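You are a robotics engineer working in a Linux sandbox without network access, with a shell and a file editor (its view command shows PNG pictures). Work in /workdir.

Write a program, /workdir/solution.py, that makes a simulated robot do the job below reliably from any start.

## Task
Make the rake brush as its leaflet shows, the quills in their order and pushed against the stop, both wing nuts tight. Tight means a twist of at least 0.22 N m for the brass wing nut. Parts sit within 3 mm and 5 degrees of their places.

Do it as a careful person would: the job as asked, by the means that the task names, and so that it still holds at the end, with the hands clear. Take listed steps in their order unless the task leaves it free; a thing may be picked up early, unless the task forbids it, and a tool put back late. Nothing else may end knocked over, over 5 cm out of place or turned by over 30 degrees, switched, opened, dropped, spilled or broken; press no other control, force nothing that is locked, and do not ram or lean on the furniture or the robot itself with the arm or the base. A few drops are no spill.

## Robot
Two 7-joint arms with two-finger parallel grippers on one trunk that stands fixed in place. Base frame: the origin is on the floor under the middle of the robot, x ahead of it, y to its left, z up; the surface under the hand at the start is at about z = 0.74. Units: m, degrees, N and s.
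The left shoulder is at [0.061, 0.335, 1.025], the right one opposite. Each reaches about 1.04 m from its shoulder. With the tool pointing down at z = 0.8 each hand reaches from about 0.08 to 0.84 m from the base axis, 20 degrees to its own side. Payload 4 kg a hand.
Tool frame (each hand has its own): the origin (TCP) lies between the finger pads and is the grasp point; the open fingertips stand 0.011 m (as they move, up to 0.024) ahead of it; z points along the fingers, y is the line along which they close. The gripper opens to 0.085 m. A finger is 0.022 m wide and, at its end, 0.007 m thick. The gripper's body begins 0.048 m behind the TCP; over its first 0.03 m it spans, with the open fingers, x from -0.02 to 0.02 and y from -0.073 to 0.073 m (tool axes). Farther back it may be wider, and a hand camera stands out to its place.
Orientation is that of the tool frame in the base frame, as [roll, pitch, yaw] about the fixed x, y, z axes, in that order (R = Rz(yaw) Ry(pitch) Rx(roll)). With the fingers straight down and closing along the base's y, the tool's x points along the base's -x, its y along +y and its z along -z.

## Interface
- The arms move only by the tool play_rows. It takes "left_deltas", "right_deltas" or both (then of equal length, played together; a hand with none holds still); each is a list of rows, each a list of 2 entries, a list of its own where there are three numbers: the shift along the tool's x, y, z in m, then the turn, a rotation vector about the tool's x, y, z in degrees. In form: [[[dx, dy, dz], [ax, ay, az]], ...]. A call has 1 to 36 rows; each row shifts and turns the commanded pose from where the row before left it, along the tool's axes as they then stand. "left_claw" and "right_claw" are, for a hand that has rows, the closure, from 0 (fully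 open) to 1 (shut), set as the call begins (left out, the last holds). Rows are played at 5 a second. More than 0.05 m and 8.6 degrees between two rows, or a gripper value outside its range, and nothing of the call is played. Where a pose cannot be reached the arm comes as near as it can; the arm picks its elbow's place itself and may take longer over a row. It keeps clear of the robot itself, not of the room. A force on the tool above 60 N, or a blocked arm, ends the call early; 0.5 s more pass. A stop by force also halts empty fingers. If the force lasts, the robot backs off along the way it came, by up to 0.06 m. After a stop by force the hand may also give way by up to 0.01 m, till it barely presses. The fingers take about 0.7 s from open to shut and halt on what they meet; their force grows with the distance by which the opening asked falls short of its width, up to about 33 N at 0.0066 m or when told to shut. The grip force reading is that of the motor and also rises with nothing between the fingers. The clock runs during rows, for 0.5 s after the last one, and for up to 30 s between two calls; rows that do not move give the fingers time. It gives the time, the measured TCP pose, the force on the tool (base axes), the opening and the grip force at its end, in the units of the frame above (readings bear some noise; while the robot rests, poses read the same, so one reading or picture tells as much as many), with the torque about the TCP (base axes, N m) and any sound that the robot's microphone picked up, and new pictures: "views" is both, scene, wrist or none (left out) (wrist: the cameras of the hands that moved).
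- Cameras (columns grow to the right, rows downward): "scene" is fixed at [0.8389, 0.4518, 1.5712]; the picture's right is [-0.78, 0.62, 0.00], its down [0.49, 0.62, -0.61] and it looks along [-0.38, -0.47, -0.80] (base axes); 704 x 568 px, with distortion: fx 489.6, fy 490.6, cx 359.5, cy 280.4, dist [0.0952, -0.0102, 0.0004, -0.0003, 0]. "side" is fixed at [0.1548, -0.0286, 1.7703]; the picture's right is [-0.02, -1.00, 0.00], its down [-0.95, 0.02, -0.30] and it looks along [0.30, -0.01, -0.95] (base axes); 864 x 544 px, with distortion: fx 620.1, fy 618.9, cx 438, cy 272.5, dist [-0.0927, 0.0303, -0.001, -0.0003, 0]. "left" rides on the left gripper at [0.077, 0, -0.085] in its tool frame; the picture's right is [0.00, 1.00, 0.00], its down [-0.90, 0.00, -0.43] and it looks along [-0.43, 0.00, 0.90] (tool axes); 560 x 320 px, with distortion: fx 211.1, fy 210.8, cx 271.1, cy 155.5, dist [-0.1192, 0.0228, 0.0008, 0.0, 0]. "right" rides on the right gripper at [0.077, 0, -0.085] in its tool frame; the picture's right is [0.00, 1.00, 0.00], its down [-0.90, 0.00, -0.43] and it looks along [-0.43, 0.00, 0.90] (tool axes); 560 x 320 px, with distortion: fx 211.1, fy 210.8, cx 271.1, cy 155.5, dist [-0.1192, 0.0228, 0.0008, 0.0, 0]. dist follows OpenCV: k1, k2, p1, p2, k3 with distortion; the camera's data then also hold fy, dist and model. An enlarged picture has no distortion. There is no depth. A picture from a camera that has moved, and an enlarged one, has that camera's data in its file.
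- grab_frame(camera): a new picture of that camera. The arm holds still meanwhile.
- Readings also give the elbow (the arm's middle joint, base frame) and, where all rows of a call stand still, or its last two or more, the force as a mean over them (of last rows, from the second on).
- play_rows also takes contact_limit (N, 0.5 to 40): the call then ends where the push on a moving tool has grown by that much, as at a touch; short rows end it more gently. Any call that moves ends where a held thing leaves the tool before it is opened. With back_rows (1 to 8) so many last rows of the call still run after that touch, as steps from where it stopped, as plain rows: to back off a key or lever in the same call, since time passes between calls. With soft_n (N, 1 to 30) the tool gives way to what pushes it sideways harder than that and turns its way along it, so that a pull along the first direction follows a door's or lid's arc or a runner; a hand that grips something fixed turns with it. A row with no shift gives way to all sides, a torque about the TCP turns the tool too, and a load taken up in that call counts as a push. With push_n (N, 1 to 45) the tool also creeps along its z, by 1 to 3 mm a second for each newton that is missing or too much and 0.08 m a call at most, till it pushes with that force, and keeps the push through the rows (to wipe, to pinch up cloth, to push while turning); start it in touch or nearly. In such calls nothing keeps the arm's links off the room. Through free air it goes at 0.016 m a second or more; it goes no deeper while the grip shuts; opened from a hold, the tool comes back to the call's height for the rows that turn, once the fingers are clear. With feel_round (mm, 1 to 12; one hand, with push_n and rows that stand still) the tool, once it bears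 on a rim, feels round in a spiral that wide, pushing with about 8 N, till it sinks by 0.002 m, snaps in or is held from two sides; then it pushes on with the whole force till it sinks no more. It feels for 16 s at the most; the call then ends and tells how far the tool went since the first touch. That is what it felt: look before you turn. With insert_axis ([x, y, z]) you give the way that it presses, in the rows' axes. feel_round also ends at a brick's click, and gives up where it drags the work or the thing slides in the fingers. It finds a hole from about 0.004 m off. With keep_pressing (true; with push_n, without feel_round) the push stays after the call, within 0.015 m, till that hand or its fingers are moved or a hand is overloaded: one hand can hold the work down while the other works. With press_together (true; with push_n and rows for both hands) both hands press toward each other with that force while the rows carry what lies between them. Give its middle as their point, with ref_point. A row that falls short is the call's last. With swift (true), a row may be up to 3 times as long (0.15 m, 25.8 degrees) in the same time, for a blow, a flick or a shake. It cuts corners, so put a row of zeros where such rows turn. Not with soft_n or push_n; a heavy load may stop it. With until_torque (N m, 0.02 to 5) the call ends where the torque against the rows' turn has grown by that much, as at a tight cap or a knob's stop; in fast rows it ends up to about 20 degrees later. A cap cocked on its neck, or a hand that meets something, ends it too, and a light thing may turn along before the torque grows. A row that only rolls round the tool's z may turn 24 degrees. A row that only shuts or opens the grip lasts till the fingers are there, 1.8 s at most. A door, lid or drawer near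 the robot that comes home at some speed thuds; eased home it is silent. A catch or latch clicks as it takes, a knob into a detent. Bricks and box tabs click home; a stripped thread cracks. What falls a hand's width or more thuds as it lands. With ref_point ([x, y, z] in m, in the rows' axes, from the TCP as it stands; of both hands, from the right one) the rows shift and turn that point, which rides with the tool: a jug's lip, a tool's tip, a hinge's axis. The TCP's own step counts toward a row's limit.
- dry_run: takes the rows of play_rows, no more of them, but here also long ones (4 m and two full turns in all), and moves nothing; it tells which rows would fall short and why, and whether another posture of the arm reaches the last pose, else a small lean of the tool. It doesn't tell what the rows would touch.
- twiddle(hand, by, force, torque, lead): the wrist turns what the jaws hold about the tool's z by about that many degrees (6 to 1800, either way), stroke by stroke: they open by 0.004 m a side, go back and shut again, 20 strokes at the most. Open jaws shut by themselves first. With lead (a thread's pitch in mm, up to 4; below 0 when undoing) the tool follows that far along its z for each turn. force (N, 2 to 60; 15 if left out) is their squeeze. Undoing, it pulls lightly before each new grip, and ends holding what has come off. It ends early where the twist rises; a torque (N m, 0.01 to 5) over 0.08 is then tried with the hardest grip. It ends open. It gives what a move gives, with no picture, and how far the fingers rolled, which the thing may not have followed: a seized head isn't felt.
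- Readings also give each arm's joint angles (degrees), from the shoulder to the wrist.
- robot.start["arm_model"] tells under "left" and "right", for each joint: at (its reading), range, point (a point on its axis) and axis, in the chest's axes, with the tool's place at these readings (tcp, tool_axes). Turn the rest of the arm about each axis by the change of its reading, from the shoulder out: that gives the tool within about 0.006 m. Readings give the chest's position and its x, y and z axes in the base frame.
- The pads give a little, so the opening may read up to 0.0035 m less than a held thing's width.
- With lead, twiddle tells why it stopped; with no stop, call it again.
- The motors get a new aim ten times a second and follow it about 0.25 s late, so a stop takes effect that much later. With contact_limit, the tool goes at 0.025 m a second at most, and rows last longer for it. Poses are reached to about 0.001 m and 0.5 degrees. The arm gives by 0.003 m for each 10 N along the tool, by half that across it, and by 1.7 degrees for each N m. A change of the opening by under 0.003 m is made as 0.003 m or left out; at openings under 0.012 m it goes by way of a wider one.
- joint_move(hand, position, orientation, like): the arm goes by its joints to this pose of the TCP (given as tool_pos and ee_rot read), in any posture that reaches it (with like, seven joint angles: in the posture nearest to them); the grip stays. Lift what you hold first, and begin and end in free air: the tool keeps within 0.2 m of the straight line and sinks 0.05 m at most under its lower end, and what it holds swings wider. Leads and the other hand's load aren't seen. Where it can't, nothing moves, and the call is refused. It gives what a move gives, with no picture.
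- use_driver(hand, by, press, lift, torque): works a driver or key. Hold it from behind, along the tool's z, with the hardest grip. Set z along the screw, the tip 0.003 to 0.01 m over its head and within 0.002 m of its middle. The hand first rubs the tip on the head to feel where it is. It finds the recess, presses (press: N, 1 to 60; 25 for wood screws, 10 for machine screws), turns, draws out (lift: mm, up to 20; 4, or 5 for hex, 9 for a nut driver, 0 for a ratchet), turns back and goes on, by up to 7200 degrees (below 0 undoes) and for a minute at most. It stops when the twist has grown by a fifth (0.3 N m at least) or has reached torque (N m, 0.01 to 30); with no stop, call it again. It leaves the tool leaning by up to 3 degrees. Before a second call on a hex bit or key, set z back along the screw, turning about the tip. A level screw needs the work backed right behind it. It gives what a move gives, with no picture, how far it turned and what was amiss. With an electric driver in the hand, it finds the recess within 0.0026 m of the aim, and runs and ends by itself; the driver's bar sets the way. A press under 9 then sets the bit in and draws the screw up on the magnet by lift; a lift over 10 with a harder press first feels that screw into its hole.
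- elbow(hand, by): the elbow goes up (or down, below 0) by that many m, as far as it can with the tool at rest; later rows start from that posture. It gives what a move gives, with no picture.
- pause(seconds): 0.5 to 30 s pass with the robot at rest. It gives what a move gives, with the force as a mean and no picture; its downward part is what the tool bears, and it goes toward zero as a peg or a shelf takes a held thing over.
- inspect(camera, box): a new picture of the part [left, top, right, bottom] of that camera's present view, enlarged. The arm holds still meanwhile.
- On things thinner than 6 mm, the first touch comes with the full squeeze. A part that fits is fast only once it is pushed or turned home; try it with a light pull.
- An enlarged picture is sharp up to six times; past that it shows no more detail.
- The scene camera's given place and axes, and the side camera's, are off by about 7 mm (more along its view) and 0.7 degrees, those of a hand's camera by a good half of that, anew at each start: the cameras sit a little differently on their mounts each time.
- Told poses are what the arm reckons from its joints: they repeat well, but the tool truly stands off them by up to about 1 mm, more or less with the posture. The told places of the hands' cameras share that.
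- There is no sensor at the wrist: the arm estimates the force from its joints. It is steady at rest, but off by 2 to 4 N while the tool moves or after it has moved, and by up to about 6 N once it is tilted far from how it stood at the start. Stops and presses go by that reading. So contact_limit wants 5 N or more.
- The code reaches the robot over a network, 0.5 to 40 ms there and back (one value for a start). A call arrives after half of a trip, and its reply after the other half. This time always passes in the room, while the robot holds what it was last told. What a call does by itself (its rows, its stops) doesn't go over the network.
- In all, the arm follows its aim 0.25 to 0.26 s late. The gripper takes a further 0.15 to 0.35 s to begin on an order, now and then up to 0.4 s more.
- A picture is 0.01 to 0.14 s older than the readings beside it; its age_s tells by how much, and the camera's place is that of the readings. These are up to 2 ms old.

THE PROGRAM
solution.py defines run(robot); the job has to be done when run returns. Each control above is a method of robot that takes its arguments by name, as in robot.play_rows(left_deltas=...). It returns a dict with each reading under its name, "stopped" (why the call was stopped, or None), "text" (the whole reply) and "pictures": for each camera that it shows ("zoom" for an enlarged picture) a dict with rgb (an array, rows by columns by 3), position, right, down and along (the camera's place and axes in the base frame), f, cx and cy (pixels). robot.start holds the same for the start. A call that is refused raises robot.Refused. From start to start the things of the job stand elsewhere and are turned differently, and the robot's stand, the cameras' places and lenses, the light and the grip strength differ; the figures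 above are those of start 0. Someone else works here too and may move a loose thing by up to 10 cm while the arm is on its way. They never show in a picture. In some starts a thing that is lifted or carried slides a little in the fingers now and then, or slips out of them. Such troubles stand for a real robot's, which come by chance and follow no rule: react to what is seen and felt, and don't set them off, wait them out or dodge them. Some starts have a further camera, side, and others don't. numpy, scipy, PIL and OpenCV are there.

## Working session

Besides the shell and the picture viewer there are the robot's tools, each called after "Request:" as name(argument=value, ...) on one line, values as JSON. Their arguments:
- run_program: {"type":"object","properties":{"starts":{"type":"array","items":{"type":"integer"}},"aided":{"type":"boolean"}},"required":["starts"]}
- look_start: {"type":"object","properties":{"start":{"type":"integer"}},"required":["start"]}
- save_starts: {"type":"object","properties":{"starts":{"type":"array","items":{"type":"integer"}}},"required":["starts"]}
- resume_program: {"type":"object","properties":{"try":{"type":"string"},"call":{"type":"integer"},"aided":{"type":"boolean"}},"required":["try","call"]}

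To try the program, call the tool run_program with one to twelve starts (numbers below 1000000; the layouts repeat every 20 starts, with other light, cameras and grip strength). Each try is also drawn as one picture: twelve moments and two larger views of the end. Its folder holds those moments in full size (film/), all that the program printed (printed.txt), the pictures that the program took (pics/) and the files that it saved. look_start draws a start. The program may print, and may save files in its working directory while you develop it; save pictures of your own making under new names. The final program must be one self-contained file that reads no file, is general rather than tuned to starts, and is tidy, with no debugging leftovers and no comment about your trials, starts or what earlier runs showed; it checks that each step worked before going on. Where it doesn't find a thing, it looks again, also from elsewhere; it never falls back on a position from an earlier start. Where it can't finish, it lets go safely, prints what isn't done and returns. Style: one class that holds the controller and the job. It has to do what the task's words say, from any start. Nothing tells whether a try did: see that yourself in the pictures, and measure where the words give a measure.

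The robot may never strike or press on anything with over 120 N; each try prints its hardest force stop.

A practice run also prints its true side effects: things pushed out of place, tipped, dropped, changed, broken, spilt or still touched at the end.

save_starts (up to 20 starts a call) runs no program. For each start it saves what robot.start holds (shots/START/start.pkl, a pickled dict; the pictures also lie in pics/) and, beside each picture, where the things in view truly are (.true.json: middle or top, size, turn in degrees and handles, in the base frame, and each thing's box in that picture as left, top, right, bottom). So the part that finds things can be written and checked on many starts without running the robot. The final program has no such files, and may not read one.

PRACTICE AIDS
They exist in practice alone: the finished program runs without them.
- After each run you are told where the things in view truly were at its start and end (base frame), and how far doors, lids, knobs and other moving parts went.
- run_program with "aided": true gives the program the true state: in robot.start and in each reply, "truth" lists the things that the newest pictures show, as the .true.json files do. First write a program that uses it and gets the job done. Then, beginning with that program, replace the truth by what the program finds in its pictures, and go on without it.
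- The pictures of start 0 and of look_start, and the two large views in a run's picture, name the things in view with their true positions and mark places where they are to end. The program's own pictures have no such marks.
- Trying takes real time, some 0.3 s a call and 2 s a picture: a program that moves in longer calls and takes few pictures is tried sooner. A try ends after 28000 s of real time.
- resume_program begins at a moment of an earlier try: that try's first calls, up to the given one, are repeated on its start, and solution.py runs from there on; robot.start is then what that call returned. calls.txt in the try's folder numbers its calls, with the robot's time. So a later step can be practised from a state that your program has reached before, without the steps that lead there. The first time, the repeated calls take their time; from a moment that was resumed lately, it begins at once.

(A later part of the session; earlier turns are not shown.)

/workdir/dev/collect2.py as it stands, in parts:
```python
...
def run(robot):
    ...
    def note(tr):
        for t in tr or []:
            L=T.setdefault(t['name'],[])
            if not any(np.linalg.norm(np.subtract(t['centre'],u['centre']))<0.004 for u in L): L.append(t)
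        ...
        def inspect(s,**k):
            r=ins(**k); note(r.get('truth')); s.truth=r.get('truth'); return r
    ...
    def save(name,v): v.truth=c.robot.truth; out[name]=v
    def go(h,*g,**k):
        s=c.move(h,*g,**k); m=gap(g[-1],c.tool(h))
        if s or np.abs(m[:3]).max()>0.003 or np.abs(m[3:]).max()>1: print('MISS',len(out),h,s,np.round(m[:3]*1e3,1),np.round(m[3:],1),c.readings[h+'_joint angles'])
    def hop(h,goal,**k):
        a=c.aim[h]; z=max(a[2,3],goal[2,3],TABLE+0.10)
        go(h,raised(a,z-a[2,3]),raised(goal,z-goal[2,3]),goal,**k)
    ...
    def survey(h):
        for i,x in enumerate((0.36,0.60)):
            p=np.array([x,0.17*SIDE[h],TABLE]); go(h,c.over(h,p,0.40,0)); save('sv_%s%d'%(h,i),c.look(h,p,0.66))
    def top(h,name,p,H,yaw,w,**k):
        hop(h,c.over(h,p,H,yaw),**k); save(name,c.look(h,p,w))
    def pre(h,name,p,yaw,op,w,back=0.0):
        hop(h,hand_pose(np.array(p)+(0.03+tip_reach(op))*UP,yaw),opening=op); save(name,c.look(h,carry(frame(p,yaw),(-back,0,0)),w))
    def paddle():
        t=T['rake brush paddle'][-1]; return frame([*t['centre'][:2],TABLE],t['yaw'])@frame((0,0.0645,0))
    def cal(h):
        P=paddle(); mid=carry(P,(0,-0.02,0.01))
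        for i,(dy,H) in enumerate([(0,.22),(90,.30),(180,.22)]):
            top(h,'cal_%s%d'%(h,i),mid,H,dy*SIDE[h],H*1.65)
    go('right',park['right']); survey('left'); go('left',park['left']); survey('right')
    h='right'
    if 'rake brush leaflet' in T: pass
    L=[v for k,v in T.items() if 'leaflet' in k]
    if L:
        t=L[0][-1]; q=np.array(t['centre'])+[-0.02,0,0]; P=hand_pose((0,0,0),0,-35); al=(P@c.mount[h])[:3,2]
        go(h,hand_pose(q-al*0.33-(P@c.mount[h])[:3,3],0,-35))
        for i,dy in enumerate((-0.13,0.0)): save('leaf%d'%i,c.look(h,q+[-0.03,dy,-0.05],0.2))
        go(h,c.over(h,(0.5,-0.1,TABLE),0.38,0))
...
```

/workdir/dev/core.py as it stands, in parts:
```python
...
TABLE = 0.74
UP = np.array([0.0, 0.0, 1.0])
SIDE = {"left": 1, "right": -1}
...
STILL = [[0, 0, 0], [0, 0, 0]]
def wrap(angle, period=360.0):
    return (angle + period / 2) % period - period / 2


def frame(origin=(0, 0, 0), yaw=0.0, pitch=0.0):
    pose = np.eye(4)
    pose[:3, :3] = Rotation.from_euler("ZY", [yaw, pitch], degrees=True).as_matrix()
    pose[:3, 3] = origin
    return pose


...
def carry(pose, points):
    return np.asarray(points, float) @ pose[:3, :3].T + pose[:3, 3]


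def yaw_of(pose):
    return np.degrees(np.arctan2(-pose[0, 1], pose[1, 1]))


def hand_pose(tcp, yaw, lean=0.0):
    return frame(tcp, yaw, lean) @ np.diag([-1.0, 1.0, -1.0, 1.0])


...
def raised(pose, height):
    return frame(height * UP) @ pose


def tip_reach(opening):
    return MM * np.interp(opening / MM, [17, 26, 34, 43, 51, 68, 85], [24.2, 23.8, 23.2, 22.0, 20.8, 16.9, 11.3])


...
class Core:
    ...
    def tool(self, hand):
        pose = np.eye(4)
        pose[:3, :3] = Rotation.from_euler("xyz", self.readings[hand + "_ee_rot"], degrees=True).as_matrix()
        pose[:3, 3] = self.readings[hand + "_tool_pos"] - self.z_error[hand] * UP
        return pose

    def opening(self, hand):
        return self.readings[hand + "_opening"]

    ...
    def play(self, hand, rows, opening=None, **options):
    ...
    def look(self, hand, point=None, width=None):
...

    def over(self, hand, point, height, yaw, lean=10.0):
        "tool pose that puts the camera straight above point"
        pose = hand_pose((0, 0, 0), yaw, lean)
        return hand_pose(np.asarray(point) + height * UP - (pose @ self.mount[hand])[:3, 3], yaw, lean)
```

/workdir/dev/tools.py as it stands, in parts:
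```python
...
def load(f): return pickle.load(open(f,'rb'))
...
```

```bash
cd /workdir && python3 -c "
import pickle
d=pickle.load(open('shots/1/start.pkl','rb'))
for h in ('left','right'):
    m=d['arm_model'][h]
    print(m.keys() if isinstance(m,dict) else type(m))
    for k,v in m.items():
        if isinstance(v,list) and isinstance(v[0],dict):
            for j in v: print('  ',j)
        else: print(k,v)
for s in range(20):
    d=pickle.load(open(f'shots/{s}/start.pkl','rb'))
    print(s,d['left_joint angles'],d['right_joint angles'],d['chest position'],d['left_tool_pos'],d['right_tool_pos'])
"; head -12 runs/007_start1/calls.txt | cut -c1-200
```

```text
dict_keys(['at', 'range', 'point', 'axis', 'slides', 'tcp', 'tool_axes'])
at [11.82, 35.67, -28.43, 68.91, 16.4, 79.28, 141.27]
range [[-175.0, 175.0], [-126.0, 126.0], [-175.0, 175.0], [2.0, 145.0], [-175.0, 175.0], [-117.0, 117.0], [-175.0, 175.0]]
point [[0.06, 0.33, -0.1284], [0.0611, 0.3353, 0.0], [0.1825, 0.3164, 0.1709], [0.299, 0.2863, 0.3436], [0.4553, 0.1532, 0.3066], [0.5364, 0.088, 0.2868], [0.5363, 0.0879, 0.1194]]
axis [[0.0, 0.0, -1.0], [0.2048, 0.9788, 0.0], [0.5708, -0.1194, 0.8124], [0.5587, 0.7815, -0.2777], [0.7668, -0.6143, -0.1861], [0.6252, 0.7805, -0.0003], [-0.0002, -0.0002, -1.0]]
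slides [False, False, False, False, False, False, False]
tcp [0.5362, 0.0878, -0.0227]
tool_axes [[-1.0, -0.0006, 0.0002], [-0.0006, 1.0, -0.0002], [-0.0002, -0.0002, -1.0]]
dict_keys(['at', 'range', 'point', 'axis', 'slides', 'tcp', 'tool_axes'])
at [121.35, -39.06, 78.71, 93.94, 38.22, 93.93, 137.34]
range [[-175.0, 175.0], [-126.0, 126.0], [-175.0, 175.0], [2.0, 145.0], [-175.0, 175.0], [-117.0, 117.0], [-175.0, 175.0]]
point [[0.06, -0.33, -0.1284], [0.0646, -0.3272, 0.0], [0.139, -0.4371, 0.1633], [0.2044, -0.5468, 0.3306], [0.3538, -0.4025, 0.3491], [0.4315, -0.3309, 0.3565], [0.4314, -0.3305, 0.1891]]
axis [[0.0, 0.0, 1.0], [-0.854, -0.5203, 0.0], [-0.3279, 0.5382, -0.7764], [-0.5633, 0.5484, 0.618], [-0.7341, -0.6755, -0.0698], [-0.6772, 0.7358, 0.0011], [-0.0002, -0.0016, 1.0]]
slides [False, False, False, False, False, False, False]
tcp [0.4314, -0.3302, 0.047]
tool_axes [[-1.0, 0.0006, -0.0002], [0.0006, 1.0, 0.0016], [0.0002, 0.0016, -1.0]]
0 [10.0, 19.6, -27.1, 78.5, 8.8, 84.0, 143.2] [-26.3, 31.5, -63.5, 85.1, 28.3, 80.7, 141.7] [-0.0001, 0.0001, 1.0248] [0.4437, 0.1198, 1.0805] [0.4898, -0.2358, 1.0297]
1 [11.8, 35.7, -28.4, 68.9, 16.4, 79.3, 141.3] [121.4, -39.1, 78.7, 93.9, 38.2, 93.9, 137.3] [0.0, -0.0002, 1.0249] [0.536, 0.0881, 1.002] [0.4314, -0.3301, 1.0718]
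2 [-9.8, 29.1, -39.3, 87.6, 19.2, 70.1, 147.3] [-10.5, 17.6, -45.6, 87.9, 12.7, 79.7, 144.1] [0.0, 0.0001, 1.0249] [0.5035, 0.2064, 0.9799] [0.4268, -0.1721, 1.0636]
3 [45.4, 23.4, -3.6, 80.6, 1.5, 76.0, 130.9] [-0.1, 19.0, 37.9, 80.3, -11.5, 84.6, -142.5] [0.0001, 0.0001, 1.0248] [0.3762, -0.0196, 1.0256] [0.453, -0.5224, 1.0815]
4 [-3.0, 31.5, -41.3, 74.0, 20.4, 81.8, 143.3] [-41.0, 35.2, -82.3, 87.6, 35.0, 87.5, 138.6] [0.0002, 0.0, 1.0248] [0.5211, 0.1564, 1.034] [0.4651, -0.2824, 1.0526]
5 [6.1, 33.6, -30.2, 76.8, 16.8, 74.0, 143.3] [-38.5, 38.1, -81.7, 90.0, 37.8, 84.8, 135.1] [0.0001, -0.0001, 1.0248] [0.5288, 0.1257, 0.9826] [0.471, -0.2713, 1.0263]
6 [-7.7, 26.8, -37.6, 81.2, 16.4, 77.4, 149.4] [-35.8, 32.8, -76.5, 83.5, 31.8, 88.2, 140.7] [-0.0001, -0.0001, 1.0249] [0.5054, 0.2001, 1.026] [0.4745, -0.2648, 1.0662]
7 [22.9, 25.7, -17.7, 78.7, 7.8, 76.9, 139.2] [-28.6, 34.9, -58.1, 87.9, 30.5, 74.2, 146.7] [-0.0001, -0.0, 1.0248] [0.4558, 0.0603, 1.0245] [0.5145, -0.2798, 0.9812]
8 [-13.3, 35.2, -52.6, 84.9, 28.5, 73.9, 138.0] [-17.8, 31.6, -55.6, 82.1, 26.0, 79.8, 141.7] [-0.0001, 0.0001, 1.0247] [0.5111, 0.1849, 0.9784] [0.5027, -0.2065, 1.0237]
9 [1.0, 17.1, -33.7, 82.2, 9.4, 83.5, 145.4] [-13.5, 28.6, -48.8, 77.6, 21.2, 83.2, 145.7] [-0.0001, 0.0, 1.0247] [0.434, 0.1516, 1.0839] [0.5045, -0.2019, 1.0519]
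10 [14.6, 20.9, -23.4, 77.3, 8.2, 83.6, 142.6] [39.4, 38.2, 74.7, 92.1, -37.5, 78.9, -140.1] [0.0001, -0.0, 1.0248] [0.4475, 0.1036, 1.0744] [0.5116, -0.3625, 0.9781]
11 [18.1, 25.0, -25.5, 72.6, 10.4, 84.6, 137.6] [19.6, 28.5, 55.1, 85.3, -23.6, 78.4, -143.0] [-0.0001, 0.0, 1.0247] [0.4553, 0.0646, 1.0703] [0.5059, -0.4485, 1.0172]
12 [10.5, 34.9, -29.8, 68.1, 16.7, 81.1, 141.7] [21.6, 30.6, 58.8, 80.1, -26.0, 83.5, -143.6] [0.0, -0.0, 1.0247] [0.535, 0.0948, 1.015] [0.5222, -0.4376, 1.0364]
13 [9.7, 35.1, -28.6, 73.6, 16.6, 75.4, 142.1] [-21.3, 29.5, -57.2, 81.6, 24.6, 82.2, 144.2] [-0.0001, -0.0, 1.0246] [0.5328, 0.1036, 0.9836] [0.4947, -0.2235, 1.0441]
14 [5.9, 18.7, -30.0, 82.1, 9.2, 81.7, 144.0] [-14.6, 32.3, -49.7, 86.7, 25.3, 72.6, 141.7] [0.0002, 0.0, 1.0249] [0.4394, 0.1348, 1.0702] [0.5052, -0.2019, 0.9825]
15 [12.7, 36.6, -29.4, 67.0, 17.3, 80.4, 140.1] [-49.0, 38.5, -90.4, 93.3, 38.6, 87.6, 136.7] [-0.0001, 0.0001, 1.0248] [0.5378, 0.0775, 1.0047] [0.4451, -0.3121, 1.0395]
16 [-5.2, 27.2, -34.6, 82.3, 15.6, 75.3, 149.6] [-27.4, 34.4, -65.1, 89.6, 31.7, 76.6, 138.6] [0.0002, 0.0002, 1.0247] [0.5073, 0.1944, 1.0128] [0.4885, -0.238, 0.9963]
17 [41.8, 20.7, -4.5, 86.3, 1.6, 73.0, 133.5] [-46.9, 34.9, -86.8, 88.9, 34.8, 89.0, 140.1] [0.0001, -0.0, 1.0248] [0.3762, 0.0122, 1.0178] [0.4507, -0.3037, 1.0626]
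18 [22.8, 27.9, -18.7, 83.0, 9.1, 70.6, 137.4] [-48.6, 36.8, -89.3, 91.3, 36.8, 88.5, 138.4] [0.0, 0.0002, 1.0248] [0.4563, 0.0542, 0.9845] [0.4464, -0.3098, 1.0518]
19 [2.0, 33.1, -34.4, 78.2, 18.7, 74.2, 142.8] [-26.2, 30.1, -60.1, 87.3, 26.4, 77.8, 143.8] [-0.0, 0.0002, 1.0246] [0.5255, 0.1405, 0.987] [0.4869, -0.2418, 1.0191]
1 2.0 s play_rows
2 3.5 s play_rows
3 3.5 s inspect
4 6.1 s play_rows
5 6.1 s inspect
6 10.0 s play_rows
7 12.5 s play_rows
8 12.5 s inspect
9 14.6 s play_rows
10 14.6 s inspect
11 16.0 s play_rows
12 16.0 s inspect
```

```bash
cd /workdir
python3 - <<'EOF'
s=open('dev/core.py').read()
s=s[:s.index('    def over(')]+'''    def over(self, hand, point, height, yaw, lean=10.0):
        "tool pose that puts the camera straight above point"
        pose = hand_pose((0, 0, 0), yaw, lean)
        tcp = np.asarray(point) + height * UP - (pose @ self.mount[hand])[:3, 3]
        arm = tcp - 0.309 * pose[:3, 2] - [0.061, 0.335 * SIDE[hand], 1.025]
        span = np.linalg.norm(arm[:2])
        tcp[:2] -= arm[:2] / span * max(0, span - np.sqrt(0.70 ** 2 - arm[2] ** 2))
        return hand_pose(tcp, yaw, lean)

    def home(self, hand):
        self.readings = self.robot.joint_move(hand=hand, position=[0.33, 0.42 * SIDE[hand], 1.0], orientation=[180, 0, wrap(180 + 120 * SIDE[hand])], like=[-50, 25, -40, 110, 20, 55, 85])
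        self.aim[hand] = self.tool(hand)
'''
open('dev/core.py','w').write(s)
s=open('dev/collect2.py').read()
a=s.index("    go('right',park['right']); survey"); 
s=s[:a].replace("c.over(h,p,0.40,0)","c.over(h,p,0.40,180)").replace("[(0,.22),(90,.30),(180,.22)]","[(180,.22),(90,.30),(270,.2)]")+'''    def home(h):
        try: c.home(h)
        except robot.Refused as e: print('REFUSED',h,e)
    home('right'); home('left'); print(c.readings['left_joint angles'],c.readings['right_joint angles'])
    L=[v for k,v in T.items() if 'leaflet' in k]
    survey('left'); home('left')
    if 'side' in robot.start['pictures']:
        r=robot.grab_frame(camera='side'); note(r['truth'])
        for t in r['truth']:
            if t['name']=='rake brush leaflet':
                b=np.clip(t['box'],0,[863,543,863,543]); out['leaf']=robot.inspect(camera='side',box=[int(b[0]*.6+b[2]*.4),int(b[1]*.5+b[3]*.5),int(b[2]),int(b[3])])['pictures']['zoom']['rgb']
    survey('right')
    h='right'
    cal(h)
    Q=sorted([t for k,v in T.items() if k.endswith(' quill') for t in v],key=lambda t:t['centre'][0]); ry=wrap(Q[0]['yaw'],180)
    top(h,'quills',np.mean([q['centre'] for q in Q],0),0.22,ry+90,0.34)
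    for i in (0,4):
        p=carry(frame(Q[i]['centre'],ry),(0,0.021,0)); pre(h,'quillpre%d'%i,p,ry+90,0.026,0.2,0.02)
    home(h)
    h='left'; cal(h)
    for n,k in(('cork','cork strip'),('bar','red clamp bar')):
        t=T[k][-1]; y=wrap(t['yaw']-150,180)+150; p=np.array(t['centre'])
        top(h,n+'top',p,0.27,y,0.5,opening=0.085); pre(h,n+'pre',carry(frame(p,y),(-0.012,0,0)),y,0.04,0.3,0.04)
    for i,t in enumerate(T['brass wing nut'][:2]):
        p=np.array(t['centre']); top(h,'nuttop%d'%i,p,0.2,150,0.1,opening=0.085); pre(h,'nutpre%d'%i,p,wrap(t['yaw']-90-150,180)+150,0.05,0.08)
    pickle.dump((out,T),open('data.pkl','wb'))
    P=paddle()
    if abs(wrap(yaw_of(P)-93))<3:
        g=hand_pose(carry(P,(0,-0.052,0.002))+tip_reach(0.023)*UP,yaw_of(P)+90)
        hop(h,g,opening=0.05); c.play(h,[STILL]*2,opening=0); print('held',c.opening(h))
        e=frame((0.55,-0.06,TABLE),-90)@np.linalg.inv(P)@g
        go(h,raised(g,0.04)); go(h,raised(e,0.04)); save('padheld',c.look(h,e[:3,3],0.4)); go(h,e); c.play(h,[STILL]*2,opening=0.05); go(h,raised(e,0.1))
    home(h)
'''
open('dev/collect2.py','w').write(s)
EOF
cat dev/core.py dev/collect2.py > solution.py
```

```text
(no output)
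```

Request:
run_program(starts=[1,11,9], aided=true)

```text
start 1: the program ran to its end; ended at 96 s after 48 calls; force stops 0; side effects: none; picture: runs/008_start1/film.png
truly, at the start (base frame, m): rake brush paddle middle [0.417, -0.01, 0.764], turned -92.0 degrees; pine needle quill middle [0.417, -0.248, 0.752], turned 1.0 degrees; flax quill middle [0.569, -0.246, 0.752], turned 1.0 degrees; iris leaf quill middle [0.341, -0.249, 0.752], turned 1.0 degrees; coconut fibre quill middle [0.531, -0.247, 0.752], turned 1.0 degrees; iris leaf quill middle [0.455, -0.247, 0.752], turned 1.0 degrees; flax quill middle [0.381, -0.248, 0.752], turned -179.0 degrees; pine needle quill middle [0.495, -0.247, 0.752], turned -179.0 degrees; cork strip middle [0.474, 0.233, 0.755], turned 2.0 degrees; red clamp bar middle [0.565, 0.037, 0.746], turned -84.0 degrees; brass wing nut middle [0.389, 0.139, 0.747], turned -142.0 degrees; brass wing nut middle [0.276, -0.13, 0.747], turned 53.0 degrees; rake brush leaflet middle [0.771, 0.045, 0.873], turned -77.0 degrees; bar rest middle [0.473, 0.261, 0.746], turned -88.0 degrees; quill rest middle [0.455, -0.221, 0.745], turned -89.0 degrees; purple paint pan middle [0.507, -0.448, 0.748], turned -90.0 degrees
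truly, at the end (base frame, m): rake brush paddle middle [0.417, -0.01, 0.764], turned -92.0 degrees; pine needle quill middle [0.417, -0.248, 0.752], turned 1.0 degrees; flax quill middle [0.569, -0.246, 0.752], turned 1.0 degrees; iris leaf quill middle [0.341, -0.249, 0.752], turned 1.0 degrees; coconut fibre quill middle [0.531, -0.247, 0.752], turned 1.0 degrees; iris leaf quill middle [0.455, -0.247, 0.752], turned 1.0 degrees; flax quill middle [0.381, -0.248, 0.752], turned -179.0 degrees; pine needle quill middle [0.495, -0.247, 0.752], turned -179.0 degrees; cork strip middle [0.474, 0.233, 0.755], turned 2.0 degrees; red clamp bar middle [0.565, 0.037, 0.746], turned -84.0 degrees; brass wing nut middle [0.389, 0.139, 0.747], turned -142.0 degrees; brass wing nut middle [0.276, -0.13, 0.747], turned 53.0 degrees; purple paint pan middle [0.507, -0.448, 0.748], turned -90.0 degrees; brown paint pan middle [0.507, -0.508, 0.748], turned -90.0 degrees; bar rest middle [0.473, 0.261, 0.746], turned -88.0 degrees; red paint pan middle [0.507, -0.568, 0.748], turned -90.0 degrees
[-50.7, 0.9, -32.2, 114.9, 0.6, 64.1, 78.1] [-43.9, 0.8, -25.2, 114.8, 0.2, 64.4, 78.8]

start 11: the program ran to its end; ended at 113 s after 56 calls; force stops 0; side effects: none; picture: runs/008_start11/film.png
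truly, at the start (base frame, m): rake brush paddle middle [0.579, -0.099, 0.764], turned 93.0 degrees; pine needle quill middle [0.51, -0.348, 0.752], turned 2.0 degrees; flax quill middle [0.662, -0.344, 0.752], turned 2.0 degrees; iris leaf quill middle [0.434, -0.351, 0.752], turned 2.0 degrees; coconut fibre quill middle [0.624, -0.345, 0.752], turned 2.0 degrees; iris leaf quill middle [0.548, -0.347, 0.752], turned 2.0 degrees; flax quill middle [0.474, -0.349, 0.752], turned -178.0 degrees; pine needle quill middle [0.588, -0.346, 0.752], turned -178.0 degrees; cork strip middle [0.453, 0.101, 0.755], turned 11.0 degrees; red clamp bar middle [0.542, 0.244, 0.746], turned 139.0 degrees; brass wing nut middle [0.346, -0.086, 0.749], turned -60.0 degrees; brass wing nut middle [0.409, -0.169, 0.747], turned -90.0 degrees; purple paint pan middle [0.557, -0.548, 0.748], turned -90.0 degrees; quill rest middle [0.548, -0.321, 0.745], turned -88.0 degrees; black paint pan middle [0.619, -0.548, 0.748], turned -90.0 degrees; brown paint pan middle [0.557, -0.608, 0.748], turned -90.0 degrees
truly, at the end (base frame, m): rake brush paddle middle [0.56, -0.09, 0.764], turned 54.0 degrees; pine needle quill middle [0.51, -0.348, 0.752], turned 2.0 degrees; flax quill middle [0.662, -0.344, 0.752], turned 2.0 degrees; iris leaf quill middle [0.434, -0.351, 0.752], turned 2.0 degrees; coconut fibre quill middle [0.624, -0.345, 0.752], turned 2.0 degrees; iris leaf quill middle [0.548, -0.347, 0.752], turned 2.0 degrees; flax quill middle [0.474, -0.349, 0.752], turned -178.0 degrees; pine needle quill middle [0.588, -0.346, 0.752], turned -178.0 degrees; cork strip middle [0.453, 0.101, 0.755], turned 11.0 degrees; red clamp bar middle [0.542, 0.244, 0.746], turned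 139.0 degrees; brass wing nut middle [0.346, -0.086, 0.749], turned -60.0 degrees; brass wing nut middle [0.409, -0.169, 0.747], turned -90.0 degrees; quill rest middle [0.548, -0.321, 0.745], turned -88.0 degrees; purple paint pan middle [0.557, -0.548, 0.748], turned -90.0 degrees; red t-shirt middle [0.539, 0.621, 0.756], its own corners (two of the hem, then the upper outer ends) [[0.467, 0.572, 0.742], [0.643, 0.505, 0.752], [0.623, 0.608, 0.749], [0.561, 0.731, 0.741]], the middle of its top edge [0.624, 0.579, 0.746], 36% lying open; brown paint pan middle [0.557, -0.608, 0.748], turned -90.0 degrees
[-50.6, 1.3, -32.3, 114.5, 0.7, 64.5, 78.1] [-46.2, 1.1, -27.7, 114.6, 0.6, 64.5, 78.4]
held 0.0239
MISS 21 left stopped in row 7 (left hand): the held thing left the tool; the commanded pose is now the measured one [-49.1 -27.8  -0.1] [ 2.000e-01  1.000e-01 -1.288e+02] [28.0, 61.9, -32.3, 56.5, 30.3, 68.6, -5.4]
MISS 22 left None [-2.3 -3.  -7.9] [ 0.8 -0.5  0. ] [17.0, 66.4, -55.5, 73.2, 55.0, 66.7, 104.3]
MISS 22 left None [1.9 1.7 7.4] [-0.7  0.5  0.1] [17.4, 60.0, -58.0, 68.5, 49.0, 76.7, 108.3]

start 9: the program ran to its end; ended at 96 s after 48 calls; force stops 0; side effects: none; picture: runs/008_start9/film.png
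truly, at the start (base frame, m): rake brush paddle middle [0.641, 0.014, 0.764], turned -94.0 degrees; pine needle quill middle [0.593, -0.241, 0.752], turned 14.0 degrees; flax quill middle [0.741, -0.205, 0.752], turned 14.0 degrees; iris leaf quill middle [0.519, -0.258, 0.752], turned 14.0 degrees; coconut fibre quill middle [0.704, -0.214, 0.752], turned 14.0 degrees; iris leaf quill middle [0.63, -0.232, 0.752], turned 14.0 degrees; flax quill middle [0.558, -0.249, 0.752], turned -166.0 degrees; pine needle quill middle [0.669, -0.222, 0.752], turned -166.0 degrees; cork strip middle [0.685, 0.19, 0.755], turned 7.0 degrees; red clamp bar middle [0.615, 0.348, 0.746], turned 41.0 degrees; brass wing nut middle [0.449, 0.167, 0.747], turned 51.0 degrees; brass wing nut middle [0.446, -0.024, 0.749], turned -56.0 degrees; quill rest middle [0.625, -0.206, 0.745], turned -76.0 degrees; purple paint pan middle [0.657, -0.448, 0.748], turned -90.0 degrees; bar rest middle [0.681, 0.218, 0.746], turned -83.0 degrees; black paint pan middle [0.719, -0.448, 0.748], turned -90.0 degrees
truly, at the end (base frame, m): rake brush paddle middle [0.641, 0.014, 0.764], turned -94.0 degrees; pine needle quill middle [0.593, -0.241, 0.752], turned 14.0 degrees; flax quill middle [0.741, -0.205, 0.752], turned 14.0 degrees; iris leaf quill middle [0.519, -0.258, 0.752], turned 14.0 degrees; coconut fibre quill middle [0.704, -0.214, 0.752], turned 14.0 degrees; iris leaf quill middle [0.63, -0.232, 0.752], turned 14.0 degrees; flax quill middle [0.558, -0.249, 0.752], turned -166.0 degrees; pine needle quill middle [0.669, -0.222, 0.752], turned -166.0 degrees; cork strip middle [0.685, 0.19, 0.755], turned 7.0 degrees; red clamp bar middle [0.615, 0.348, 0.746], turned 41.0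 degrees; brass wing nut middle [0.449, 0.167, 0.747], turned 51.0 degrees; brass wing nut middle [0.446, -0.024, 0.749], turned -56.0 degrees; purple paint pan middle [0.657, -0.448, 0.748], turned -90.0 degrees; brown paint pan middle [0.657, -0.508, 0.748], turned -90.0 degrees; red paint pan middle [0.657, -0.568, 0.748], turned -90.0 degrees; quill rest middle [0.625, -0.206, 0.745], turned -76.0 degrees
[-47.9, 1.0, -29.5, 114.9, 0.7, 64.1, 77.9] [-50.9, 1.3, -32.7, 114.5, 0.8, 64.5, 77.8]
```

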